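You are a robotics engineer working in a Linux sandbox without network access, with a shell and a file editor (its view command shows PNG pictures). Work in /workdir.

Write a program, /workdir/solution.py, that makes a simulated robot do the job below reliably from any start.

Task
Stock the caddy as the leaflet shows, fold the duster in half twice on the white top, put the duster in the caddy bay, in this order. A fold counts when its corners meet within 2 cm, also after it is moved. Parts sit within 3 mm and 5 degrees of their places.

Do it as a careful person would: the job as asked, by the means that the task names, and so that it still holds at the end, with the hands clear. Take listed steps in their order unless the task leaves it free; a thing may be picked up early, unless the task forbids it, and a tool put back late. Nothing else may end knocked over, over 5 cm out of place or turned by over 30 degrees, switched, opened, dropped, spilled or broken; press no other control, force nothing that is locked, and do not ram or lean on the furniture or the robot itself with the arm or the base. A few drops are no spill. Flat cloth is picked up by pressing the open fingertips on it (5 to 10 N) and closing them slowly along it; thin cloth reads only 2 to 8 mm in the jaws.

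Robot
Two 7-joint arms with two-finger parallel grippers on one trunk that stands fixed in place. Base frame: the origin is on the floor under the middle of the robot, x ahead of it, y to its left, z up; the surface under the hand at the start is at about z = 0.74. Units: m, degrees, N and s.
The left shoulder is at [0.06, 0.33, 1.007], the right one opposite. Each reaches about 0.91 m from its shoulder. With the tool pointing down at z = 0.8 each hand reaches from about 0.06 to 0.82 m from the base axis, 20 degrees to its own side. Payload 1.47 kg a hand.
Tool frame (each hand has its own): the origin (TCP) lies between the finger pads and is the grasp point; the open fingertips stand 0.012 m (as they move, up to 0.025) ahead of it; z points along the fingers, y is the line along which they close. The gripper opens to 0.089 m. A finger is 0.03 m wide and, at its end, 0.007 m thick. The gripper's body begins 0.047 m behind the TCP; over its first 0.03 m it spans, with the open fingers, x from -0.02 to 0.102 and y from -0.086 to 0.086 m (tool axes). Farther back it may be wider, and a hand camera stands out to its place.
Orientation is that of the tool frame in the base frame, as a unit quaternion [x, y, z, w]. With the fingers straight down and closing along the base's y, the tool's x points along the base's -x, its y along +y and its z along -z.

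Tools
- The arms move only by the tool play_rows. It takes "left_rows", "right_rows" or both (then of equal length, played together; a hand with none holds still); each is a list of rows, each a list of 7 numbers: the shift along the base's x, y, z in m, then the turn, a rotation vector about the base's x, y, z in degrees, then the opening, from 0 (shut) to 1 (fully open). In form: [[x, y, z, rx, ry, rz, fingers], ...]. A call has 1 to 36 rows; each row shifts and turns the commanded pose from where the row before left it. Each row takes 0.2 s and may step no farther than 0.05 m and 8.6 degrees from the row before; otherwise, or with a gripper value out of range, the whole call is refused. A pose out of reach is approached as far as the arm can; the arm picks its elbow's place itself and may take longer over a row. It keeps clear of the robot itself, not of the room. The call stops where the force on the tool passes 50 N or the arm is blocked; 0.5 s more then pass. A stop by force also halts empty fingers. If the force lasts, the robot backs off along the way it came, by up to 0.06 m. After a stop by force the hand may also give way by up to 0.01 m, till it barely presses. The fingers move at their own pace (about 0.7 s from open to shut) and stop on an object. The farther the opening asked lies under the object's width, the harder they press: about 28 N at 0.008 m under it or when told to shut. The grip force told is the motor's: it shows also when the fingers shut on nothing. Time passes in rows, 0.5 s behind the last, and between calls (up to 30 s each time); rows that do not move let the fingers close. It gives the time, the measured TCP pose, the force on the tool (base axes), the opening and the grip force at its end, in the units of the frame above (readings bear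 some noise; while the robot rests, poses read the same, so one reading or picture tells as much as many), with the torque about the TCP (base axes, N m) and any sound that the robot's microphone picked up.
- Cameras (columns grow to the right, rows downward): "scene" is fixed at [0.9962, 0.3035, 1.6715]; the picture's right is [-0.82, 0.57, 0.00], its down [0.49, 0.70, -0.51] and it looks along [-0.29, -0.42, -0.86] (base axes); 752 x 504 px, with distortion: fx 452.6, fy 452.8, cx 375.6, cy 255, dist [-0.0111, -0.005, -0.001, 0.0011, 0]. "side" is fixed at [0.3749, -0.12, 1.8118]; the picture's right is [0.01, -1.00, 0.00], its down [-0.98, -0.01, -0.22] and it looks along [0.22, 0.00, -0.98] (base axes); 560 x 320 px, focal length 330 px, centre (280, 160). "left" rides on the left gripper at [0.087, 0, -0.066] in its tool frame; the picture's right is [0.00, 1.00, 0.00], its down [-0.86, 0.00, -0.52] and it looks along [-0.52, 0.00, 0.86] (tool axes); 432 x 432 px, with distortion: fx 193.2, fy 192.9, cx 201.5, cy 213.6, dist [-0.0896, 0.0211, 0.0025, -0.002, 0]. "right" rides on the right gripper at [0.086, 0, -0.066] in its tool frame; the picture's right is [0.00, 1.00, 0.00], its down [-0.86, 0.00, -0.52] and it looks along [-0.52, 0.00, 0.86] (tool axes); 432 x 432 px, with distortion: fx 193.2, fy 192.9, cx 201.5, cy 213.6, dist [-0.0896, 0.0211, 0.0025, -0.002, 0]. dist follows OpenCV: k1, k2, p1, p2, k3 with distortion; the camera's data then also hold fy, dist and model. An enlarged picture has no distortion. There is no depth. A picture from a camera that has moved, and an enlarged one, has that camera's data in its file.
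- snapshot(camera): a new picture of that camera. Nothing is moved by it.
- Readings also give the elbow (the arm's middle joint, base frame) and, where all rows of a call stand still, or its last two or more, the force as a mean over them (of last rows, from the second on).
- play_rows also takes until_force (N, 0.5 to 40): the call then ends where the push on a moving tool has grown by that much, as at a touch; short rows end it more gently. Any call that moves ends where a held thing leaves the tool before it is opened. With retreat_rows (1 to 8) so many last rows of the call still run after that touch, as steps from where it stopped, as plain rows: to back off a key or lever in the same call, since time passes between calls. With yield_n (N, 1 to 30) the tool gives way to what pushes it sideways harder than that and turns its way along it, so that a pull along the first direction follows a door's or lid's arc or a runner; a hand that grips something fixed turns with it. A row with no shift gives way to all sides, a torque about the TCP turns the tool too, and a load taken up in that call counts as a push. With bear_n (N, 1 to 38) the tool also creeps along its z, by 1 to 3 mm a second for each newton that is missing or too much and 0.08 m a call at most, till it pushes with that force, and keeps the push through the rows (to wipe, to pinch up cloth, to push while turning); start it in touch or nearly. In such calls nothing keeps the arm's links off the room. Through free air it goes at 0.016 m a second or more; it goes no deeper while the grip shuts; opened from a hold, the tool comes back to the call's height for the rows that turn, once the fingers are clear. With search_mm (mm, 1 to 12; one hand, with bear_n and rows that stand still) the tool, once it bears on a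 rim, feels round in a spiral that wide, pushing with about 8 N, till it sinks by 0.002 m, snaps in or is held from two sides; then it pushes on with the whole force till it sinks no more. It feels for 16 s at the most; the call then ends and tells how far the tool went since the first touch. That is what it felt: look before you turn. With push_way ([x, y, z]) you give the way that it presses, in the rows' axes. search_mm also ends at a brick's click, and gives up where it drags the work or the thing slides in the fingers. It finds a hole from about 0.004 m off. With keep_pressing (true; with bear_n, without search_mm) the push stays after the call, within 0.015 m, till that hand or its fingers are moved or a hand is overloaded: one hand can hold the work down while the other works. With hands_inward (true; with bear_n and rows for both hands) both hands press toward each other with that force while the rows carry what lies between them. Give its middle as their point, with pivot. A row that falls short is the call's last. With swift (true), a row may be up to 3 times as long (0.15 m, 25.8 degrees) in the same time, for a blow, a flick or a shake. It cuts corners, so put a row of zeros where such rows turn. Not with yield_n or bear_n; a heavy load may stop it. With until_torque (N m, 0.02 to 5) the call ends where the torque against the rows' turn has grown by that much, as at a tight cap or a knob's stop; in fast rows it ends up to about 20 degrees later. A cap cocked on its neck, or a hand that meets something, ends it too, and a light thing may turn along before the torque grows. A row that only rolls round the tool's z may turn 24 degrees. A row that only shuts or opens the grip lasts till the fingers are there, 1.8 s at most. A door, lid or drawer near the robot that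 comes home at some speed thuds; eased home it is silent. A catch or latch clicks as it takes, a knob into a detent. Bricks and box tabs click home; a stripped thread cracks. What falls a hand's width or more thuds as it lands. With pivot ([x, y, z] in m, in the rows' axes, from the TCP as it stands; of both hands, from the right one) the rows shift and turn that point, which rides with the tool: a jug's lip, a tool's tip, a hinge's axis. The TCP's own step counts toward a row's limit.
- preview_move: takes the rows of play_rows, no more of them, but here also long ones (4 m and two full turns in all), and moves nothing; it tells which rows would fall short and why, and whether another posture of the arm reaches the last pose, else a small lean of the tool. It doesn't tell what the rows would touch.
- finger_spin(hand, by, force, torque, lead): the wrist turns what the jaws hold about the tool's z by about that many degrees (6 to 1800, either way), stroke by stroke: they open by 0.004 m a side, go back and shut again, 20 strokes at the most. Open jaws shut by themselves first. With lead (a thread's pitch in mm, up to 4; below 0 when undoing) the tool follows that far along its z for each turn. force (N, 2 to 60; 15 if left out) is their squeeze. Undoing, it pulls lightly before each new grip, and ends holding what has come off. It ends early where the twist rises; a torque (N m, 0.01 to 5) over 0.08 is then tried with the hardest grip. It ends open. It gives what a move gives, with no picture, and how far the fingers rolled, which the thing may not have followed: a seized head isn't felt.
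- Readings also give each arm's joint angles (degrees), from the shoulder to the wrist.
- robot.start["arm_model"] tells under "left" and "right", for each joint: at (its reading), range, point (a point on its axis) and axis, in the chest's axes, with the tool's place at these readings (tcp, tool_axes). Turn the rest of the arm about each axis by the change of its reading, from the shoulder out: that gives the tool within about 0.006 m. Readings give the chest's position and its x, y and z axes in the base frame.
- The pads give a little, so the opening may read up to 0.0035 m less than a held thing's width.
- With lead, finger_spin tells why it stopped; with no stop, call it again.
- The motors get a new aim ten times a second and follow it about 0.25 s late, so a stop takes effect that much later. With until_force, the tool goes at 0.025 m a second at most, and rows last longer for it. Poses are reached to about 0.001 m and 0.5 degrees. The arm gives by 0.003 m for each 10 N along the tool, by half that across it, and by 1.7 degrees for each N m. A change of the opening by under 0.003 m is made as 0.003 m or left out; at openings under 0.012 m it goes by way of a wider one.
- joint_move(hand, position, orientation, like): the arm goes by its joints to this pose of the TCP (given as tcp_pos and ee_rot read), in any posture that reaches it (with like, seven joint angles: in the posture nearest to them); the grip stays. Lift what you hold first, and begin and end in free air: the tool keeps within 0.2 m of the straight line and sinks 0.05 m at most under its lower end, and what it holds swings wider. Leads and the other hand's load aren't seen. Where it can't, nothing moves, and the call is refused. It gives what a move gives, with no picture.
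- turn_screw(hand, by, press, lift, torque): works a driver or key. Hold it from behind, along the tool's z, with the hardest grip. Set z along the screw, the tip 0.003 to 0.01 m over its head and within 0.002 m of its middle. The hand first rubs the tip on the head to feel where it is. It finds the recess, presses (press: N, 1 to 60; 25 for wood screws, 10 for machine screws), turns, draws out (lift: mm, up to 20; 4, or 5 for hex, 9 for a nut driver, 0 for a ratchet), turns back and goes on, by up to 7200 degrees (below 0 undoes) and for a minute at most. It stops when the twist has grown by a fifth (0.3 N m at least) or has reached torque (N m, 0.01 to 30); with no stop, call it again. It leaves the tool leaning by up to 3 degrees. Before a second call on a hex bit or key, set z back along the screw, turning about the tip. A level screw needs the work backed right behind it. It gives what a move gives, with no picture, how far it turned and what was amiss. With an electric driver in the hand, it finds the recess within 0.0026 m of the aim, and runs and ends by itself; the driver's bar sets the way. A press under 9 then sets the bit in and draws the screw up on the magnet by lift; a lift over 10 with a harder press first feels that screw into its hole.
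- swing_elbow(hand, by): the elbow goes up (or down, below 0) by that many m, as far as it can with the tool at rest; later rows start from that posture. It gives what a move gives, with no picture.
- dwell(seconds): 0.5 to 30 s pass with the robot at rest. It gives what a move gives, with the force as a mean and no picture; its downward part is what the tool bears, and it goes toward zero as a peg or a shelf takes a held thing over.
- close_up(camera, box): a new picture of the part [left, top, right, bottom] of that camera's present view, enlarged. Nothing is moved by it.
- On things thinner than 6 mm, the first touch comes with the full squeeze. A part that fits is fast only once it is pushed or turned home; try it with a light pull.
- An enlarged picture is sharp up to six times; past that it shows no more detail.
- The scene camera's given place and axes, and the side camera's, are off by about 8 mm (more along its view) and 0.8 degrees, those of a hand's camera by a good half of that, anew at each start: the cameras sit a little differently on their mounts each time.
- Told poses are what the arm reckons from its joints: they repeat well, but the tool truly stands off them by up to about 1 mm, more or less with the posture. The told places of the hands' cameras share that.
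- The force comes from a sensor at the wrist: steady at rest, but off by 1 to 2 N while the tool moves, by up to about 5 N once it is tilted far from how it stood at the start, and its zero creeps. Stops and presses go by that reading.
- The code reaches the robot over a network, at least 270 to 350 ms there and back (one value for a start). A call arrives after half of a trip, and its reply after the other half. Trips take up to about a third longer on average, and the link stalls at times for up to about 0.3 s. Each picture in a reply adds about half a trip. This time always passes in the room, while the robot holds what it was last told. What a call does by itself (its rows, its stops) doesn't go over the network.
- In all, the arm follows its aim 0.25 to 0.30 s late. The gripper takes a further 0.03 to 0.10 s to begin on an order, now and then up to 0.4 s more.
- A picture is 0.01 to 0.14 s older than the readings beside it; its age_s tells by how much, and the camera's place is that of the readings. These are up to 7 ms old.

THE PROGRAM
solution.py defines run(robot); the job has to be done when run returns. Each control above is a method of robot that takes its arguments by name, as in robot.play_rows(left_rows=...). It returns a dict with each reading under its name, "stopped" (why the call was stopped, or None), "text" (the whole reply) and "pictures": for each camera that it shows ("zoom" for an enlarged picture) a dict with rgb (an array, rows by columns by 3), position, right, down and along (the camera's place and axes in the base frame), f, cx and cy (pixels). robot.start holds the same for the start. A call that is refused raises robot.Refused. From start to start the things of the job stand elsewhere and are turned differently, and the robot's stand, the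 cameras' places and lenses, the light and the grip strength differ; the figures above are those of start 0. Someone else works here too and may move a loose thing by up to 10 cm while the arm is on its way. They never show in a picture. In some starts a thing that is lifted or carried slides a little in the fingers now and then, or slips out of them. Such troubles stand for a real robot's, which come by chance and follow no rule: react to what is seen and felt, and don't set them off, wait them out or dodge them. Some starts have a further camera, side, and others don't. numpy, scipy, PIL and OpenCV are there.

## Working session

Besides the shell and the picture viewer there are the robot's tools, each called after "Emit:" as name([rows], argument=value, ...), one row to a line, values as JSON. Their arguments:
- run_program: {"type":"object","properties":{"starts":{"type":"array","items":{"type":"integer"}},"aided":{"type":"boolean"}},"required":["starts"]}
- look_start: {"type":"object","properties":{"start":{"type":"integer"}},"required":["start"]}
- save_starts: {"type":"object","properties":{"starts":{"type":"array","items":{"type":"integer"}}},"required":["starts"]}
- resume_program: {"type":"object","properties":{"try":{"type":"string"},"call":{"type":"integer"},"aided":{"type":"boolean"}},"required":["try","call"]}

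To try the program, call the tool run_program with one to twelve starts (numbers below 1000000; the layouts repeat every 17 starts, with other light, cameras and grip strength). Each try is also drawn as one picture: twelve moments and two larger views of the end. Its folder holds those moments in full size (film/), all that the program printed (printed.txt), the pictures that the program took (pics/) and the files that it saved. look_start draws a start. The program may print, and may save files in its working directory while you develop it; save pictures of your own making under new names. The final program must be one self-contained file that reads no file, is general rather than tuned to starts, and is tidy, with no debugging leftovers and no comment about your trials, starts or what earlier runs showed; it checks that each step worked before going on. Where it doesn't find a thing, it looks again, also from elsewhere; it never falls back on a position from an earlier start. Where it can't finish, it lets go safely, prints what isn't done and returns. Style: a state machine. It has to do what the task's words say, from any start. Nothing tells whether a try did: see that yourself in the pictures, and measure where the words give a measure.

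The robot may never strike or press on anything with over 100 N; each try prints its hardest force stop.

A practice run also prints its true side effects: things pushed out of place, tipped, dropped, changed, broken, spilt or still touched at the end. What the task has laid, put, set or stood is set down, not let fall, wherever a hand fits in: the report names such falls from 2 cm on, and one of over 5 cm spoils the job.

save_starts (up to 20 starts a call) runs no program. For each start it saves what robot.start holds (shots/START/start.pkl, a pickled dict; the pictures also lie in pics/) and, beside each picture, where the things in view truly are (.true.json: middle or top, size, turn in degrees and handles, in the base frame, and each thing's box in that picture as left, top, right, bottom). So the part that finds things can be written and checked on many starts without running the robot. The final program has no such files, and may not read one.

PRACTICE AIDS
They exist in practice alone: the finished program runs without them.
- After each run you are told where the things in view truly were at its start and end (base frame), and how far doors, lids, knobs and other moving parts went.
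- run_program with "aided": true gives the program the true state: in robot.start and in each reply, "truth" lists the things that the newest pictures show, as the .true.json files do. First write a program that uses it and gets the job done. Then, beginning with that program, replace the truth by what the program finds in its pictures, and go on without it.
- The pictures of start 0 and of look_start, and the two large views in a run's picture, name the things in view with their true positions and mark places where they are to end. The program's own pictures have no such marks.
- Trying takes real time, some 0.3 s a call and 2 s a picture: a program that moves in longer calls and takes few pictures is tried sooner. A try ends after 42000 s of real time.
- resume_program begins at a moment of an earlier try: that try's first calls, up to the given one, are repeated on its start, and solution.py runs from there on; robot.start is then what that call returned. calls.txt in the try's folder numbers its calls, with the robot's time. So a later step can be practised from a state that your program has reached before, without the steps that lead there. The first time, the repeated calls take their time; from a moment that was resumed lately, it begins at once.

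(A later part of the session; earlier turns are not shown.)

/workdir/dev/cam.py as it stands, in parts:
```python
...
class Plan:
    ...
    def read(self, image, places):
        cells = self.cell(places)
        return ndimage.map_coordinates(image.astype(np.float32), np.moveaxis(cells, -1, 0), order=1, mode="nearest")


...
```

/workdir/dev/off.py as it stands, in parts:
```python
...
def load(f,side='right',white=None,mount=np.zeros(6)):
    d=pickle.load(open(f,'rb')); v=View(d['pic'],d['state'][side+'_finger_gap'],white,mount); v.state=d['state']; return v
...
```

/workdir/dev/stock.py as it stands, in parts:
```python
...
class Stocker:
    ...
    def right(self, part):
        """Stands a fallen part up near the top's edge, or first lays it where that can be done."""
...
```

View /workdir/v/a.png

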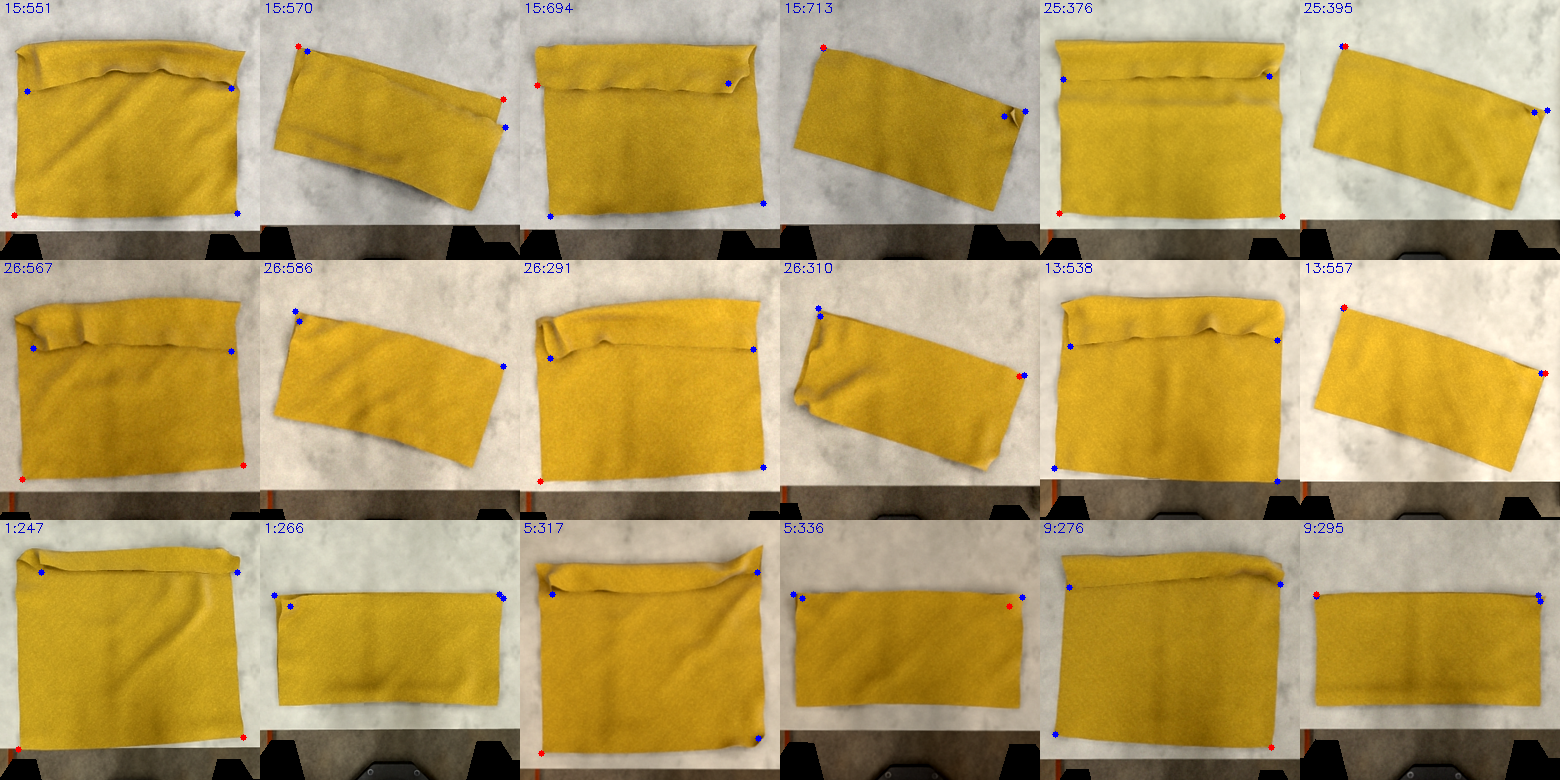

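```bash
cd /workdir/dev; cat > tk.py <<'E'
import sys,glob,re,pickle,numpy as np,ast
for d in sorted(glob.glob(f'/workdir/runs/{sys.argv[1]}_*'),key=lambda d:int(d.split('start')[-1])):
    e=False; L=open(d+'/log.txt').read().split('\n'); pic=0; var=[]
    for i,l in enumerate(L):
        m=re.match(r'(\d+) pic right',l)
        if m: pic=int(m.group(1))
        if 'BY EDGE' in l: e=True; s=None
        if 'VARIANT' in l and 'gap2' not in l: var.append(l.split()[-1])
        if 'BY PAIR' in l or 'BY DRAW' in l: e=False; var=[]
        if e and 'gaps' in l: g=re.sub('0\.00?','',l[9:])
        if e and 'stretched' in l and '[[' in l:
            c=np.array(ast.literal_eval(l[l.index('[['):])); w=float(l.split()[2])
            prev=[x for x in L[i-3:i] if 'play_' in x][-1]; H=[np.array(x.split(),float) for x in re.findall(r'\|[lr]\[([^\]]*)\]',prev)]
            top=np.argsort(-c[:,2])[:2]; top=top[np.argsort(-c[top,1])]
            s=[np.round(1e3*(c[k]-h)).astype(int).tolist() for k,h in zip(top,H)]; dist=np.linalg.norm(c[top[0]]-c[top[1]])
        if e and s and 'outline' in l:
            c=np.array([x for x in pickle.load(open(f'{d}/c/m{pic:03d}.pkl','rb'))['truth'] if x['name']=='duster'][0]['own_corners'])
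            print(d.split('start')[-1],pic,var,l.split()[2],g,'w%.0f'%(w*1e3),s,'hang %.0f laid %.0f'%(dist*1e3,1e3*np.linalg.norm(c[top[0]]-c[top[1]])), 'z',np.round(1e3*(c[top,2]-.74)).astype(int)); e=False; var=[]
E
python3 tk.py 043 2>/dev/null | sed 's/, /,/g'
```

```text
4 277 [] 0.18 [17,17] w472 [[59,13,-269],[33,490,-67]] hang 204 laid 73 z [1 1]
4 350 [] 0.76 [23,2] w309 [[20,12,-52],[13,-6,-60]] hang 335 laid 326 z [7 6]
4 370 [] 0.76 [23,23] w309 [[33,11,-46],[22,-7,-53]] hang 335 laid 329 z [ 3 10]
4 390 [] 0.77 [23,23] w308 [[24,12,-52],[3,-3,-47]] hang 332 laid 328 z [7 3]
4 410 [] 0.78 [26,17] w312 [[24,7,-52],[7,26,-67]] hang 302 laid 302 z [5 5]
4 591 [] 0.76 [2,26] w315 [[18,8,-63],[12,1,-68]] hang 330 laid 320 z [4 8]
4 611 [] 0.78 [23,23] w312 [[25,6,-52],[27,-9,-51]] hang 334 laid 320 z [3 4]
4 707 [] 0.52 [33] w313 [[40,-37,-20],[-16,-66,-69]] hang 359 laid 331 z [1 1]
6 423 [] 0.76 [29] w323 [[27,11,-50],[30,15,-64]] hang 327 laid 322 z [1 4]
6 733 [] 0.76 [25,25] w311 [[30,-5,-50],[28,-3,-64]] hang 317 laid 303 z [3 3]
6 753 [] 0.76 [22,25] w311 [[35,-6,-69],[31,7,-55]] hang 306 laid 309 z [5 5]
6 773 [] 0.77 [25,25] w314 [[26,3,-48],[27,-3,-64]] hang 328 laid 308 z [3 3]
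12 262 [] 0.64 [27,27] w308 [[4,4,-3],[11,20,-12]] hang 300 laid 287 z [ 8 24]
12 282 [] 0.74 [25,25] w308 [[21,7,-71],[25,-6,-67]] hang 329 laid 318 z [4 3]
12 302 [] 0.75 [25,2] w308 [[27,6,-68],[5,24,-66]] hang 300 laid 279 z [5 2]
12 558 [] 0.76 [27,15] w312 [[31,-2,-68],[3,-7,-62]] hang 326 laid 322 z [3 9]
12 760 [] 0.78 [2,25] w312 [[-1,-21,-67],[27,-11,-51]] hang 311 laid 305 z [7 2]
13 240 [] 0.77 [23,23] w326 [[12,-6,-65],[9,-5,-67]] hang 333 laid 324 z [11  6]
13 385 [] 0.77 [23,23] w307 [[18,8,-53],[10,-7,-51]] hang 330 laid 328 z [8 2]
13 538 [] 0.78 [16,21] w312 [[22,-2,-75],[18,14,-62]] hang 305 laid 309 z [3 3]
13 866 [] 0.76 [23,23] w312 [[29,13,-53],[14,0,-68]] hang 334 laid 315 z [2 9]
14 358 [] 0.78 [12] w313 [[15,4,-55],[9,-4,-51]] hang 329 laid 323 z [10 10]
14 485 [] 0.77 [16,16] w312 [[14,10,-62],[2,23,-69]] hang 307 laid 324 z [9 3]
14 505 [] 0.76 [24,24] w312 [[20,-6,-62],[-3,-9,-42]] hang 325 laid 322 z [6 5]
14 811 [] 0.75 [16,27] w320 [[-5,-19,-57],[1,-21,-53]] hang 330 laid 319 z [13  3]
15 275 [] 0.77 [2,24] w322 [[32,-5,-74],[17,-6,-68]] hang 331 laid 321 z [3 5]
15 295 [] 0.74 [24,24] w312 [[21,7,-68],[23,-1,-70]] hang 328 laid 323 z [6 6]
15 551 [] 0.76 [17,24] w309 [[-2,-10,-64],[10,-7,-52]] hang 314 laid 308 z [3 6]
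15 694 [] 0.76 [2,24] w300 [[-4,9,-37],[32,14,-50]] hang 306 laid 297 z [1 2]
16 396 [] 0.74 [25,25] w311 [[31,8,-67],[28,1,-64]] hang 326 laid 316 z [3 6]
16 540 [] 0.76 [25,27] w308 [[3,-13,-63],[24,-6,-68]] hang 309 laid 307 z [6 3]
16 560 [] 0.76 [25,27] w312 [[6,8,-62],[17,4,-62]] hang 323 laid 309 z [14 13]
16 673 [] 0.76 [15,2] w310 [[17,8,-62],[-1,9,-54]] hang 317 laid 313 z [9 7]
16 693 [] 0.77 [25,2] w311 [[29,-4,-64],[23,-1,-73]] hang 316 laid 314 z [3 4]
16 713 [] 0.75 [25,27] w309 [[12,2,-65],[9,6,-52]] hang 313 laid 306 z [13 13]
21 276 [] 0.79 [29] w319 [[27,10,-50],[22,4,-66]] hang 333 laid 326 z [3 3]
21 505 [] 0.7 [47,25] w284 [[28,-29,-53],[23,-11,-51]] hang 274 laid 257 z [4 3]
21 556 [] 0.72 [21,25] w274 [[-4,24,-61],[22,-12,-51]] hang 319 laid 306 z [9 2]
21 698 [] 0.53 [25,25] w332 [[42,32,-114],[17,-47,-94]] hang 420 laid 427 z [1 1]
23 249 [] 0.78 [32] w314 [[17,5,-71],[20,-4,-53]] hang 332 laid 328 z [ 3 10]
23 436 [] 0.51 [32,28] w276 [[22,13,-18],[-10,58,-68]] hang 246 laid 243 z [ 7 18]
23 527 [] 0.76 [24,24] w313 [[4,-7,-53],[32,-12,-51]] hang 327 laid 317 z [20  2]
23 740 [] 0.67 [24,24] w299 [[22,-4,-54],[25,-6,-65]] hang 309 laid 317 z [1 4]
23 822 [] 0.76 [24,36] w310 [[31,6,-65],[31,-11,-48]] hang 335 laid 327 z [3 3]
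23 846 [] 0.84 [24,15] w306 [[16,3,-15],[13,-6,-14]] hang 323 laid 323 z [20 17]
25 230 [] 0.77 [25,21] w309 [[10,14,-52],[6,6,-67]] hang 325 laid 326 z [2 4]
25 376 [] 0.77 [25,25] w314 [[19,2,-54],[21,-5,-49]] hang 329 laid 311 z [4 4]
25 591 [] 0.73 [25,25] w312 [[6,4,-66],[12,-10,-69]] hang 334 laid 323 z [ 6 10]
25 611 [] 0.7 [4,25] w313 [[14,1,-15],[2,-4,-2]] hang 326 laid 323 z [23 17]
25 675 [] 0.79 [25,25] w272 [[23,29,-46],[42,-4,-60]] hang 314 laid 304 z [8 1]
25 695 [] 0.65 [25,25] w312 [[20,11,-110],[28,-1,-107]] hang 331 laid 331 z [1 1]
25 715 [] 0.5 [25,25] w319 [[15,2,-158],[31,0,-159]] hang 329 laid 333 z [1 1]
26 271 [] 0.67 [23,21] w304 [[20,9,-104],[-17,5,-89]] hang 318 laid 313 z [5 5]
26 291 [] 0.76 [16,23] w310 [[-4,-14,-60],[23,-8,-70]] hang 313 laid 306 z [2 3]
26 507 [] 0.75 [21,23] w309 [[29,3,-67],[33,-6,-65]] hang 327 laid 316 z [4 3]
26 527 [] 0.77 [28,23] w311 [[-3,7,-46],[22,-2,-69]] hang 329 laid 311 z [15  7]
26 547 [] 0.77 [23,23] w313 [[19,6,-69],[30,-5,-66]] hang 332 laid 321 z [5 3]
26 567 [] 0.76 [23,23] w313 [[-8,-15,-59],[26,-5,-70]] hang 312 laid 300 z [8 7]
26 722 [] 0.76 [23,23] w314 [[8,-3,-45],[19,-3,-66]] hang 324 laid 311 z [15  9]
26 742 [] 0.84 [64,23] w318 [[8,4,-8],[18,-1,-18]] hang 331 laid 331 z [6 7]
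26 781 [] 0.6 [23,76] w319 [[41,4,-40],[43,-1,-53]] hang 332 laid 330 z [8 1]
28 324 [] 0.77 [2,23] w327 [[21,-23,-48],[8,-4,-65]] hang 318 laid 313 z [15 12]
28 434 [] 0.65 [36,23] w276 [[-9,-14,-77],[34,-5,-47]] hang 280 laid 258 z [17  1]
28 578 [] 0.76 [2,23] w314 [[23,4,-73],[30,1,-69]] hang 326 laid 322 z [2 3]
28 598 [] 0.78 [16,23] w311 [[8,-28,-64],[24,1,-66]] hang 292 laid 278 z [3 7]
28 753 [] 0.67 [48,23] w277 [[3,-24,-67],[17,-7,-66]] hang 268 laid 260 z [ 7 11]
```

```bash
cd /workdir/dev; cat > dr.py <<'E'
import sys,glob,re,pickle,numpy as np,ast,collections
def truth(d,p):
    t=[x for x in pickle.load(open(f'{d}/c/m{p:03d}.pkl','rb'))['truth'] if x['name']=='duster']
    return np.array(t[0]['own_corners']) if t else None
R=[]
for d in sorted(sum((glob.glob(f'/workdir/runs/{a}_*') for a in sys.argv[1].split(',')),[]),key=lambda d:int(d.split('start')[-1])):
    L=open(d+'/log.txt').read().split('\n'); pic=0; cur=None; share=0
    for i,l in enumerate(L):
        m=re.match(r'(\d+) pic (right|left)',l)
        if m: pic=int(m.group(1))
        if not l.startswith('  #'): continue
        w=l.split()
        if w[1]=='outline':
            share=float(w[2]); opic=pic
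            if cur and 'out' not in cur: cur['out']=share; cur['opic']=pic
        if w[1]=='BY' or (w[1]=='STATE' and w[2]=='FOLD_TWICE'):
            if cur: cur['next']=w[2][0]; R.append(cur)
            cur=dict(s=d.split('/')[-1][1:3]+'_'+d.split('start')[-1],kind=w[2][0],pic=opic,share=share,p=[],g=[],tr='') if w[2] in('DRAW','PAIR') else None
        if not cur: continue
        if w[1]=='tail': cur['tail']=(pic,float(w[-1]) if 'TRUE' not in l else float(l.split('TRUE')[0].split()[-1]))
        if w[1]=='TROUBLE': cur['tr']+=' '.join(w[2:6])
        if w[1]=='pinch':
            xy=np.array(re.search(r'\[(.*?)\]',l).group(1).split(),float); c=truth(d,pic)
            if c is None: continue
            D=np.linalg.norm(c[:,:2]-xy,axis=1); cur['p'].append((w[2][0],int(D.argmin()),int(D.min()*1e3)))
        if w[1]=='gaps': cur['g']+= [round(x*1e3,1) for x in ast.literal_eval(l[9:])]
C=collections.Counter()
for r in R:
    p=r['p']; rel=''
    if len(p)>=2:
        a,b=p[-2],p[-1]; rel=('c' if a[2]<50 else 'x')+('c' if b[2]<50 else 'x')
        if rel=='cc': rel+=['same','adj','opp','adj'][(a[1]-b[1])%4]
    r['rel']=rel; C[r['kind'],rel,r['next']=='E']+=1
    if len(sys.argv)>2 and re.search(sys.argv[2],r['kind']+rel+r['next']): print(r['s'],r['pic'],r['kind'],r['share'],p,r['g'],r.get('tail'),rel,'->',r.get('opic'),r.get('out'),r['next'],r['tr'])
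for k in sorted(C): print(k,C[k])
E
python3 dr.py 041,043; python3 dr.py 043 'Dccadj[DP]' | sed 's/, /,/g'
```

```text
('D', '', False) 7
('D', 'ccadj', False) 33
('D', 'ccadj', True) 29
('D', 'ccopp', False) 13
('D', 'ccopp', True) 3
('D', 'ccsame', False) 1
('D', 'ccsame', True) 1
('D', 'cx', False) 27
('D', 'cx', True) 9
('D', 'xc', False) 28
('D', 'xc', True) 1
('D', 'xx', False) 12
('P', 'ccadj', False) 11
('P', 'ccadj', True) 9
('P', 'xc', False) 6
('P', 'xx', False) 1
43_4 500 D 0.25 [('l',2,31),('r',1,26)] [3.3,5.9] (513,0.3357) ccadj -> 531 0.34 D 
43_6 232 D 0.54 [('l',0,36),('r',3,35)] [2.9,2.5] (245,0.3776) ccadj -> 263 0.41 D 
43_6 325 D 0.66 [('l',0,34),('r',1,37)] [2.5,3.2] (338,0.3418) ccadj -> 356 0.36 D 
43_12 184 D 0.21 [('l',3,38),('r',2,36)] [2.0,2.5] (197,0.3773) ccadj -> 215 0.75 P 
43_12 678 D 0.44 [('l',1,38),('r',2,38)] [4.7,2.5] (691,0.2965) ccadj -> 709 0.51 D 
43_13 677 D 0.35 [('l',3,29),('l',1,31),('r',0,36)] [1.3,3.6,3.1,2.1] (704,0.296) ccadj -> 722 0.45 D 
43_13 722 D 0.45 [('l',3,35),('r',2,11)] [2.9,3.6] (735,0.244) ccadj -> 753 0.33 D 
43_14 240 D 0.59 [('l',3,33),('r',0,35)] [2.7,3.6] (253,0.2601) ccadj -> 271 0.42 D 
43_14 271 D 0.42 [('l',2,34),('r',1,36)] [2.4,5.2] (284,0.354) ccadj -> 302 0.33 D 
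43_14 600 D 0.18 [('l',1,20),('r',0,27)] [4.0,4.8] (613,0.2964) ccadj -> 631 0.44 D 
43_14 631 D 0.44 [('l',3,1),('r',2,29)] [2.7,4.8] (644,0.2374) ccadj -> 662 0.34 D 
43_14 662 D 0.34 [('l',1,18),('r',0,32)] [8.0,6.0] (675,0.2781) ccadj -> 693 0.34 D 
43_14 693 D 0.34 [('l',2,30),('r',1,8)] [2.0,4.8] (706,0.4104) ccadj -> 724 0.38 D 
43_15 469 D 0.53 [('l',2,35),('r',1,25)] [2.4,4.1] (482,0.2707) ccadj -> 500 0.39 D 
43_16 249 D 0.47 [('l',1,25),('r',2,23)] [2.7,0.0,1.5] (262,0.2716) ccadj -> 283 0.25 D something slipped out of
43_16 396 D 0.74 [('l',0,41),('r',3,33)] [2.7,2.5] (409,0.3796) ccadj -> 427 0.6 D 
43_21 423 D 0.64 [('l',2,35),('r',3,28)] [2.5,4.7] (436,0.364) ccadj -> 454 0.33 D 
43_21 556 D 0.72 [('l',3,31),('r',2,36)] [2.5,4.4] (569,0.3891) ccadj -> 587 0.51 P 
43_23 625 D 0.24 [('l',1,12),('r',0,45)] [4.1,3.6] (638,0.2231) ccadj -> 656 0.22 D 
43_23 656 D 0.22 [('l',1,35),('r',0,16)] [3.2,4.8] (669,0.2957) ccadj -> 687 0.44 D 
43_25 478 D 0.24 [('l',3,40),('r',0,32)] [4.4,2.9] (491,0.2485) ccadj -> 509 0.35 D 
43_28 474 D 0.5 [('l',0,34),('r',3,35)] [2.3,3.2] (487,0.3981) ccadj -> 505 0.57 P 
('D','',False) 7
('D','ccadj',False) 22
('D','ccadj',True) 25
('D','ccopp',False) 11
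('D','ccopp',True) 2
('D','ccsame',False) 1
('D','ccsame',True) 1
('D','cx',False) 23
('D','cx',True) 8
('D','xc',False) 16
('D','xc',True) 1
('D','xx',False) 9
('P','ccadj',False) 6
('P','ccadj',True) 6
```

```bash
cd /workdir/dev; cat > dr2.py <<'E'
import sys; sys.argv=[sys.argv[0],'041,043']
exec(open('dr.py').read().split('C=collections')[0])
rows=[]
for r in R:
    if r['kind']!='D' or 'tail' not in r: continue
    d=glob.glob('/workdir/runs/0%s_start%s'%tuple(r['s'].split('_')))[0]; pic=r['tail'][0]; c=truth(d,pic)
    L=open(d+'/log.txt').read(); seg=L[L.index('\n%d pic right'%pic):][:3000]
    tail=np.array(re.search(r'tail \[(.*?)\]',seg).group(1).split(),float)
    left=[p for p in r['p'] if p[0]=='l'][-1]; right=[p for p in r['p'] if p[0]=='r']
    gl=ast.literal_eval(re.findall(r'gaps (\[.*\])',L[:L.index('\n%d pic right'%pic)])[-1])[0]*1e3
    tips=ast.literal_eval(re.search(r'tips (\[.*\])',seg).group(1))
    if c is None: continue
    td=np.linalg.norm(c[:,:2]-tail,axis=1).min()*1e3
    rows.append((round(r['tail'][1],3),r['s'],pic,r['share'],left[2],round(gl,1),int(td),right[-1][2] if right else None,(left[1]-right[-1][1])%4 if right else None,r['g'][-1],r.get('out'),r['next']))
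for x in sorted(rows): print(*x)
E
python3 dr2.py | awk '{printf "%s|", $0; if(NR%2==0) print ""}'
```

```text
Traceback (most recent call last):
  File "/workdir/dev/dr2.py", line 10, in <module>
    gl=ast.literal_eval(re.findall(r'gaps (\[.*\])',L[:L.index('\n%d pic right'%pic)])[-1])[0]*1e3
                        ~~~~~~~~~~~~~~~~~~~~~~~~~~~~~~~~~~~~~~~~~~~~~~~~~~~~~~~~~~~~~~^^^^
IndexError: list index out of range
```

```bash
cd /workdir/dev; sed -i "s/^    gl=.*/    G=re.findall(r'gaps (\\\\[.*\\\\])',L[:L.index('\\\\n%d pic right'%pic)]); gl=ast.literal_eval(G[-1])[0]*1e3 if G else 0/; s/r\['g'\]\[-1\]/(r['g'] or [0])[-1]/" dr2.py; python3 dr2.py | awk '{printf "%s|", $0; if(NR%2==0) print ""}'
```

```text
0.171 41_7 342 0.24 189 0 2 20 1 0 0.22 D|0.181 41_0 378 0.24 128 0 147 124 2 0 0.34 D|
0.181 43_13 316 0.26 194 8.1 2 30 0 2.9 0.27 D|0.183 41_2 205 0.21 94 0 39 29 3 0 0.3 D|
0.191 43_6 276 0.41 35 4.3 88 73 1 3.6 0.25 D|0.199 41_5 411 0.25 178 0 2 14 0 0 0.35 D|
0.214 41_8 386 0.24 192 0 3 33 1 0 0.46 P|0.218 43_26 662 0.24 185 2.1 5 31 2 2.3 0.47 P|
0.22 43_25 307 0.26 133 2.9 127 99 0 12.3 0.71 D|0.223 43_23 638 0.24 12 4.1 47 45 1 3.6 0.22 D|
0.237 43_14 644 0.44 1 2.7 60 29 1 4.8 0.34 D|0.239 43_12 391 0.26 31 3.2 43 20 2 2.7 0.2 D|
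0.241 43_6 515 0.25 19 3.6 127 52 3 6.1 0.28 D|0.244 43_13 735 0.45 35 2.9 12 11 1 3.6 0.33 D|
0.244 43_23 367 0.23 47 4.1 100 69 2 8.4 0.3 D|0.247 41_11 242 0.17 27 0 5 36 3 0 0.39 D|
0.248 43_25 491 0.24 40 4.4 93 32 3 2.9 0.35 D|0.251 43_4 290 0.18 76 2.6 21 33 2 7.6 0.58 P|
0.253 43_28 253 0.21 96 2.9 34 22 2 4.4 0.44 D|0.26 43_14 253 0.59 33 2.7 54 35 3 3.6 0.42 D|
0.266 43_21 202 0.21 96 6.5 7 39 2 2.1 0.44 D|0.268 41_1 300 0.3 125 0 8 22 2 0 0.54 D|
0.268 41_3 241 0.44 9 0 42 32 1 0 0.41 D|0.271 43_15 482 0.53 35 2.4 16 25 1 4.1 0.39 D|
0.272 43_16 262 0.47 25 2.7 10 23 3 1.5 0.25 D|0.274 41_7 373 0.22 39 0 6 34 1 0 0.39 D|
0.274 41_8 222 0.21 96 0 12 28 1 0 0.56 P|0.278 43_13 500 0.51 28 2.9 61 34 3 2.3 0.85 E|
0.278 43_14 675 0.34 18 8.0 5 32 1 6.0 0.34 D|0.283 43_13 438 0.24 126 2.9 3 33 1 2.9 0.42 D|
0.283 43_23 449 0.51 34 2.8 100 86 2 4.3 0.4 D|0.287 43_12 660 0.3 59 4.0 13 131 3 2.7 0.44 D|
0.287 43_15 786 0.24 66 6.1 3 52 1 3.7 0.43 D|0.289 43_14 742 0.38 74 3.6 35 7 2 2.7 0.38 D|
0.289 43_15 826 0.43 75 3.1 105 93 3 2.7 0.38 D|0.289 43_25 768 0.46 34 2.9 127 85 3 3.6 0.4 D|
0.292 43_25 737 0.5 137 3.2 4 68 3 4.7 0.46 D|0.294 41_2 236 0.3 18 0 20 61 2 0 0.43 D|
0.295 41_11 212 0.21 92 0 6 36 2 0 0.17 D|0.296 43_12 458 0.45 33 2.7 68 28 2 3.2 0.42 D|
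0.296 43_12 691 0.44 38 4.7 8 38 3 2.5 0.51 D|0.296 43_13 704 0.35 31 3.1 4 36 1 2.1 0.45 D|
0.296 43_14 613 0.18 20 4.0 28 27 1 4.8 0.44 D|0.296 43_23 669 0.22 35 3.2 39 16 1 4.8 0.44 D|
0.296 43_26 469 0.38 32 3.2 95 34 3 2.8 0.79 E|0.297 43_13 828 0.47 33 2.3 60 34 3 2.3 0.8 E|
0.298 43_15 358 0.23 126 2.7 5 32 2 10.9 0.35 D|0.304 41_0 409 0.34 127 0 7 116 2 0 0.47 P|
0.304 41_3 210 0.21 98 0 5 35 2 0 0.44 D|0.304 43_14 222 0.21 96 8.4 9 33 2 2.7 0.59 D|
0.304 43_26 354 0.27 121 2.3 3 34 2 2.8 0.58 D|0.305 43_28 766 0.67 60 2.3 24 8 2 2.3 0.5 P|
0.307 41_1 331 0.54 33 0 28 6 3 0 0.72 D|0.307 41_5 442 0.35 11 0 5 77 1 0 0.27 D|
0.308 43_21 620 0.24 16 10.4 18 47 2 3.2 0.47 D|0.309 41_7 404 0.39 31 0 87 57 2 0 0.48 D|
0.311 43_12 427 0.2 85 3.2 5 34 0 3.2 0.45 D|0.312 41_11 273 0.39 35 0 89 35 1 0 0.68 P|
0.312 43_16 296 0.25 30 3.5 48 30 2 2.5 0.46 P|0.313 41_0 230 0.21 96 0 7 39 2 0 0.38 D|
0.315 43_12 620 0.23 37 3.2 7 35 2 3.5 0.3 D|0.317 43_15 625 0.51 134 3.7 2 108 1 2.7 0.43 D|
0.317 43_25 522 0.35 34 2.9 16 31 2 2.9 0.54 D|0.319 43_26 438 0.61 62 3.2 5 34 2 2.8 0.38 D|
0.32 43_13 659 0.26 116 2.3 6 32 2 2.9 0.35 D|0.32 43_21 660 0.47 33 2.5 56 19 3 4.0 0.63 E|
0.322 41_1 393 0.35 25 0 8 28 2 0 0.3 D|0.323 43_16 231 0.21 96 2.7 5 36 1 2.5 0.47 D|
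0.324 41_1 362 0.72 36 0 70 40 1 0 0.35 D|0.327 43_14 425 0.26 130 2.7 4 79 3 4.4 0.51 P|
0.328 41_2 267 0.43 32 0 18 10 1 0 0.53 D|0.328 41_5 243 0.66 38 0 12 32 3 0 0.45 D|
0.329 43_6 577 0.46 34 2.5 61 12 2 3.2 0.54 P|0.33 43_15 656 0.43 36 2.7 58 65 3 4.1 0.64 E|
0.331 43_13 766 0.33 34 2.3 5 75 3 5.2 0.53 D|0.331 43_23 784 0.46 16 2.8 32 76 1 4.1 0.59 E|
0.332 41_9 370 0.24 110 0 6 23 2 0 0.53 P|0.332 43_21 467 0.33 30 2.1 4 23 1 2.1 0.71 E|
0.333 41_5 195 0.21 35 0 4 37 3 0 0.68 P|0.336 43_15 206 0.21 94 2.7 4 62 2 2.4 0.43 D|
0.336 43_4 513 0.25 31 3.3 12 26 1 5.9 0.34 D|0.342 43_6 338 0.66 34 2.5 12 37 3 3.2 0.36 D|
0.343 43_25 338 0.71 62 2.5 4 21 3 2.9 0.78 E|0.343 43_4 720 0.52 33 2.6 2 51 3 3.3 0.56 P|
0.344 43_14 315 0.33 45 3.6 3 60 1 3.6 0.67 E|0.344 43_6 633 0.46 39 3.2 5 57 1 4.3 0.67 D|
0.347 43_15 513 0.39 38 3.1 15 39 3 5.1 0.71 E|0.347 43_16 502 0.3 29 2.0 12 44 3 2.0 0.81 E|
0.347 43_28 715 0.26 25 2.3 3 23 3 2.3 0.74 E|0.351 43_16 471 0.51 61 2.7 6 31 1 4.0 0.3 D|
0.351 43_21 518 0.7 30 3.2 29 8 1 5.5 0.66 E|0.352 43_25 192 0.21 32 2.5 9 36 3 3.2 0.85 E|
0.353 43_25 553 0.54 32 2.5 11 68 2 10.8 0.71 E|0.353 43_6 664 0.67 34 2.9 14 117 1 4.3 0.7 D|
0.354 43_14 284 0.42 34 2.4 5 36 1 5.2 0.33 D|0.355 43_12 722 0.51 35 3.5 8 41 1 3.2 0.65 E|
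0.357 43_14 773 0.38 33 2.0 5 30 0 2.4 0.57 E|0.357 43_28 819 0.42 35 2.9 53 50 2 2.9 0.45 D|
0.361 43_12 489 0.42 32 3.5 5 53 3 4.5 0.45 D|0.361 43_15 451 0.43 32 2.7 5 73 1 3.1 0.53 D|
0.362 43_23 398 0.3 33 2.4 47 34 1 2.4 0.61 E|0.363 43_21 716 0.53 37 2.9 13 31 3 3.2 0.68 E|
0.364 41_8 275 0.68 72 0 7 97 1 0 0.84 F|0.364 43_21 436 0.64 35 2.5 6 28 3 4.7 0.33 D|
0.365 41_3 272 0.41 69 0 5 34 2 0 0.49 D|0.367 43_28 540 0.76 35 2.3 62 36 3 2.9 0.81 E|
0.368 43_4 553 0.34 33 2.6 33 25 3 3.6 0.81 E|0.369 43_28 396 0.35 32 2.3 12 5 3 2.3 0.79 E|
0.37 41_0 261 0.38 76 0 7 36 3 0 0.8 F|0.371 43_12 520 0.45 32 2.7 12 58 1 3.2 0.74 E|
0.372 43_13 797 0.53 42 2.9 6 36 2 2.3 0.47 D|0.372 43_15 389 0.35 33 2.4 4 99 3 4.8 0.54 D|
0.373 43_16 358 0.36 28 2.7 9 35 3 2.5 0.96 E|0.375 41_7 435 0.48 36 0 33 36 1 0 0.72 E|
0.375 43_15 237 0.43 30 3.1 6 37 1 2.4 0.73 E|0.377 43_12 197 0.21 38 2.0 3 36 1 2.5 0.75 P|
0.377 43_4 214 0.21 33 2.6 5 38 2 2.6 0.59 P|0.378 41_0 489 0.43 32 0 46 38 1 0 0.73 E|
0.378 43_6 245 0.54 36 2.9 6 35 1 2.5 0.41 D|0.379 41_3 303 0.49 14 0 5 78 3 0 0.61 P|
0.379 43_21 233 0.44 33 2.9 4 57 3 4.0 0.68 E|0.38 43_16 409 0.74 41 2.7 12 33 1 2.5 0.6 D|
0.38 43_21 405 0.44 24 3.6 5 71 1 3.2 0.64 D|0.38 43_23 206 0.21 38 2.0 3 35 3 4.3 0.82 E|
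0.381 43_21 343 0.38 37 2.5 26 130 1 4.0 0.61 D|0.382 41_5 274 0.45 35 0 12 32 2 0 0.53 P|
0.382 43_26 385 0.58 33 2.3 7 89 1 7.6 0.58 P|0.384 43_23 700 0.44 25 2.8 29 2 2 2.8 0.61 E|
0.384 43_28 456 0.65 26 2.9 2 119 2 10.4 0.5 D|0.384 43_6 214 0.21 37 3.6 4 65 3 3.6 0.54 D|
0.385 43_23 753 0.67 28 3.2 5 74 2 2.4 0.46 D|0.387 41_9 216 0.21 37 0 5 13 3 0 0.52 P|
0.387 43_16 440 0.6 40 3.5 4 81 2 2.7 0.51 D|0.388 41_10 254 0.91 34 0 4 39 3 0 0.74 E|
0.388 43_6 307 0.25 37 2.2 13 58 1 2.9 0.66 D|0.389 43_21 569 0.72 31 2.5 5 36 1 4.4 0.51 P|
0.39 43_28 284 0.44 35 2.9 9 88 1 2.9 0.6 E|0.391 43_6 546 0.28 38 3.2 15 34 0 3.2 0.46 D|
0.392 43_15 420 0.54 36 2.4 4 52 3 2.4 0.43 D|0.392 43_21 374 0.61 31 2.9 7 33 2 2.5 0.44 D|
0.393 41_7 204 0.21 34 0 4 44 1 0 0.65 E|0.393 43_4 664 0.26 28 2.3 3 113 3 3.6 0.69 E|
0.397 43_25 633 0.7 34 2.9 6 34 1 2.5 0.94 E|0.398 43_23 489 0.4 30 2.4 4 20 1 4.1 0.8 E|
0.398 43_28 487 0.5 34 2.3 12 35 1 3.2 0.57 P|0.399 43_13 347 0.27 39 2.3 5 34 3 2.3 0.8 E|
0.4 41_1 189 0.21 34 0 6 58 1 0 0.62 E|0.401 43_13 469 0.42 34 2.9 6 34 2 2.9 0.51 D|
0.403 41_2 298 0.53 36 0 4 34 2 0 0.57 E|0.404 41_10 204 0.21 33 0 2 41 1 0 0.92 P|
0.405 43_16 613 0.21 16 1.5 3 63 1 4.0 0.62 P|0.407 43_13 200 0.21 37 2.3 3 32 2 2.3 0.65 E|
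0.407 43_26 233 0.21 37 2.1 5 37 1 2.8 0.81 E|0.407 43_6 695 0.7 35 2.5 6 19 1 3.2 0.82 E|
0.41 43_14 706 0.34 30 2.0 3 8 1 4.8 0.38 D|0.421 43_6 378 0.36 25 2.2 2 47 1 4.0 0.68 E|
```

```bash
cd /workdir/dev; cat > dr3.py <<'E'
import sys; sys.argv=[sys.argv[0],'041,043']
exec(open('dr.py').read().split('C=collections')[0])
rows=[]; pics=[]
for r in R:
    if r['kind']!='D' or 'tail' not in r or r['tail'][1]<0.33: continue
    d=glob.glob('/workdir/runs/0%s_start%s'%tuple(r['s'].split('_')))[0]; pic=r['tail'][0]; c=truth(d,pic)
    L=open(d+'/log.txt').read(); seg=L[L.index('\n%d pic right'%pic):][:3000]
    tail=np.array(re.search(r'tail \[(.*?)\]',seg).group(1).split(),float)
    left=[p for p in r['p'] if p[0]=='l'][-1]; right=[p for p in r['p'] if p[0]=='r']
    if c is None or not right: continue
    held=np.array(pickle.load(open(f'{d}/c/m{pic:03d}.pkl','rb'))['state']['left_tcp_pos'])[:2]
    xy=np.array(re.search(r'pinch right \[(.*?)\]',seg).group(1).split(),float)
    tips=ast.literal_eval(re.search(r'tips (\[.*\])',seg).group(1))
    p,m=min(tips,key=lambda t:np.linalg.norm(np.array(t[0])-xy)); p=np.array(p); D=np.linalg.norm(c[:,:2]-p,axis=1)
    lab='x' if D.min()>0.02 else ['same','adj','opp','adj'][(D.argmin()-left[1])%4]
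    rows.append((m,r['s'],pic,'tail',round(r['tail'][1],2),'d',round(np.linalg.norm(p-held),2),'toT',round(np.linalg.norm(p-tail),2),lab,(r['g'] or [0])[-1],r.get('out'),r['next']))
for x in sorted(rows): print(*x)
E
python3 dr3.py | awk '{printf "%s|", $0; if(NR%2==0) print ""}'; TIPS=1 python3 t7.py 8 195 043_start6:245,338,214,307,546,633,664 043_start14:284,706 043_start21:436,569,405,343,374 043_start16:409,440 043_start28:487,456,819 043_start13:766,797,469 043_start15:451,389,420 043_start12:489,197 043_start4:513,720,214 043_start26:385 043_start23:753
```

```text
-0.47 43_21 436 tail 0.36 d 0.26 toT 0.16 x 4.7 0.33 D|-0.34 43_13 766 tail 0.33 d 0.25 toT 0.15 x 5.2 0.53 D|
-0.18 43_21 405 tail 0.38 d 0.24 toT 0.18 x 3.2 0.64 D|-0.1 43_4 513 tail 0.34 d 0.22 toT 0.17 x 5.9 0.34 D|
-0.08 43_26 385 tail 0.38 d 0.21 toT 0.23 x 7.6 0.58 P|-0.05 43_21 716 tail 0.36 d 0.26 toT 0.23 adj 3.2 0.68 E|
-0.04 43_6 307 tail 0.39 d 0.26 toT 0.2 x 2.9 0.66 D|0.01 43_23 398 tail 0.36 d 0.26 toT 0.16 x 2.4 0.61 E|
0.04 43_25 338 tail 0.34 d 0.29 toT 0.11 x 2.9 0.78 E|0.04 43_28 456 tail 0.38 d 0.29 toT 0.12 x 10.4 0.5 D|
0.06 41_9 216 tail 0.39 d 0.33 toT 0.1 x 0 0.52 P|0.07 43_16 440 tail 0.39 d 0.33 toT 0.09 x 2.7 0.51 D|
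0.12 43_16 471 tail 0.35 d 0.24 toT 0.15 adj 4.0 0.3 D|0.14 43_6 695 tail 0.41 d 0.22 toT 0.27 x 3.2 0.82 E|
0.15 43_6 633 tail 0.34 d 0.27 toT 0.16 x 4.3 0.67 D|0.16 43_14 706 tail 0.41 d 0.3 toT 0.16 x 4.8 0.38 D|
0.16 43_15 451 tail 0.36 d 0.27 toT 0.17 x 3.1 0.53 D|0.22 41_0 489 tail 0.38 d 0.27 toT 0.22 x 0 0.73 E|
0.22 41_3 303 tail 0.38 d 0.27 toT 0.18 x 0 0.61 P|0.23 41_10 254 tail 0.39 d 0.26 toT 0.23 adj 0 0.74 E|
0.24 43_28 284 tail 0.39 d 0.33 toT 0.1 x 2.9 0.6 E|0.24 43_6 664 tail 0.35 d 0.29 toT 0.14 x 4.3 0.7 D|
0.26 43_4 720 tail 0.34 d 0.29 toT 0.1 x 3.3 0.56 P|0.28 43_14 284 tail 0.35 d 0.27 toT 0.13 adj 5.2 0.33 D|
0.28 43_15 513 tail 0.35 d 0.24 toT 0.17 x 5.1 0.71 E|0.3 43_12 722 tail 0.36 d 0.26 toT 0.14 x 3.2 0.65 E|
0.33 43_16 409 tail 0.38 d 0.3 toT 0.14 x 2.5 0.6 D|0.33 43_6 378 tail 0.42 d 0.36 toT 0.12 x 4.0 0.68 E|
0.37 43_21 569 tail 0.39 d 0.32 toT 0.13 x 4.4 0.51 P|0.38 43_16 613 tail 0.41 d 0.36 toT 0.1 x 4.0 0.62 P|
0.38 43_21 233 tail 0.38 d 0.28 toT 0.15 x 4.0 0.68 E|0.39 43_21 343 tail 0.38 d 0.3 toT 0.15 x 4.0 0.61 D|
0.4 43_25 553 tail 0.35 d 0.29 toT 0.09 x 10.8 0.71 E|0.43 43_14 315 tail 0.34 d 0.25 toT 0.16 x 3.6 0.67 E|
0.43 43_6 338 tail 0.34 d 0.28 toT 0.19 x 3.2 0.36 D|0.44 43_15 420 tail 0.39 d 0.34 toT 0.07 x 2.4 0.43 D|
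0.44 43_23 753 tail 0.39 d 0.33 toT 0.07 x 2.4 0.46 D|0.44 43_6 245 tail 0.38 d 0.29 toT 0.14 x 2.5 0.41 D|
0.48 43_12 489 tail 0.36 d 0.32 toT 0.08 x 4.5 0.45 D|0.5 43_6 546 tail 0.39 d 0.27 toT 0.13 same 3.2 0.46 D|
0.51 43_16 502 tail 0.35 d 0.32 toT 0.11 x 2.0 0.81 E|0.52 43_15 389 tail 0.37 d 0.29 toT 0.13 x 4.8 0.54 D|
0.53 43_15 206 tail 0.34 d 0.29 toT 0.08 x 2.4 0.43 D|0.54 43_21 467 tail 0.33 d 0.29 toT 0.08 x 2.1 0.71 E|
0.55 43_21 518 tail 0.35 d 0.25 toT 0.16 x 5.5 0.66 E|0.56 43_28 396 tail 0.37 d 0.22 toT 0.22 x 2.3 0.79 E|
0.56 43_4 553 tail 0.37 d 0.26 toT 0.26 adj 3.6 0.81 E|0.57 43_15 237 tail 0.38 d 0.26 toT 0.24 x 2.4 0.73 E|
0.57 43_28 487 tail 0.4 d 0.32 toT 0.14 x 3.2 0.57 P|0.63 41_0 261 tail 0.37 d 0.27 toT 0.15 adj 0 0.8 F|
0.63 43_23 784 tail 0.33 d 0.28 toT 0.14 x 4.1 0.59 E|0.64 43_4 664 tail 0.39 d 0.29 toT 0.17 x 3.6 0.69 E|
0.65 43_28 715 tail 0.35 d 0.27 toT 0.13 adj 2.3 0.74 E|0.66 43_12 197 tail 0.38 d 0.24 toT 0.25 adj 2.5 0.75 P|
0.67 43_25 192 tail 0.35 d 0.31 toT 0.13 adj 3.2 0.85 E|0.7 43_23 489 tail 0.4 d 0.29 toT 0.19 x 4.1 0.8 E|
0.71 43_4 214 tail 0.38 d 0.33 toT 0.07 x 2.6 0.59 P|0.71 43_6 214 tail 0.38 d 0.27 toT 0.24 x 3.6 0.54 D|
0.72 41_8 275 tail 0.36 d 0.27 toT 0.18 adj 0 0.84 F|0.73 43_13 347 tail 0.4 d 0.3 toT 0.19 adj 2.3 0.8 E|
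0.73 43_23 206 tail 0.38 d 0.3 toT 0.2 adj 4.3 0.82 E|0.74 41_1 189 tail 0.4 d 0.32 toT 0.21 x 0 0.62 E|
0.74 43_25 633 tail 0.4 d 0.23 toT 0.27 adj 2.5 0.94 E|0.75 41_7 435 tail 0.38 d 0.21 toT 0.28 x 0 0.72 E|
0.77 41_7 204 tail 0.39 d 0.32 toT 0.21 x 0 0.65 E|0.79 41_3 272 tail 0.36 d 0.36 toT 0.0 opp 0 0.49 D|
0.8 43_13 200 tail 0.41 d 0.41 toT 0.0 opp 2.3 0.65 E|0.81 41_9 370 tail 0.33 d 0.3 toT 0.18 x 0 0.53 P|
0.83 43_28 540 tail 0.37 d 0.27 toT 0.22 adj 2.9 0.81 E|0.85 43_26 233 tail 0.41 d 0.25 toT 0.26 adj 2.8 0.81 E|
0.86 43_16 358 tail 0.37 d 0.26 toT 0.25 adj 2.5 0.96 E|0.87 43_14 773 tail 0.36 d 0.36 toT 0.0 same 2.4 0.57 E|
0.87 43_21 374 tail 0.39 d 0.39 toT 0.0 opp 2.5 0.44 D|0.89 41_5 195 tail 0.33 d 0.26 toT 0.18 adj 0 0.68 P|
0.9 43_12 520 tail 0.37 d 0.28 toT 0.18 x 3.2 0.74 E|0.9 43_13 797 tail 0.37 d 0.37 toT 0.0 opp 2.3 0.47 D|
0.91 41_5 274 tail 0.38 d 0.38 toT 0.0 opp 0 0.53 P|0.93 41_2 298 tail 0.4 d 0.4 toT 0.0 opp 0 0.57 E|
0.94 41_10 204 tail 0.4 d 0.24 toT 0.26 adj 0 0.92 P|0.98 43_28 819 tail 0.36 d 0.36 toT 0.0 x 2.9 0.45 D|
1.09 43_13 469 tail 0.4 d 0.4 toT 0.0 opp 2.9 0.51 D|1.35 43_23 700 tail 0.38 d 0.38 toT 0.0 x 2.8 0.61 E|
```

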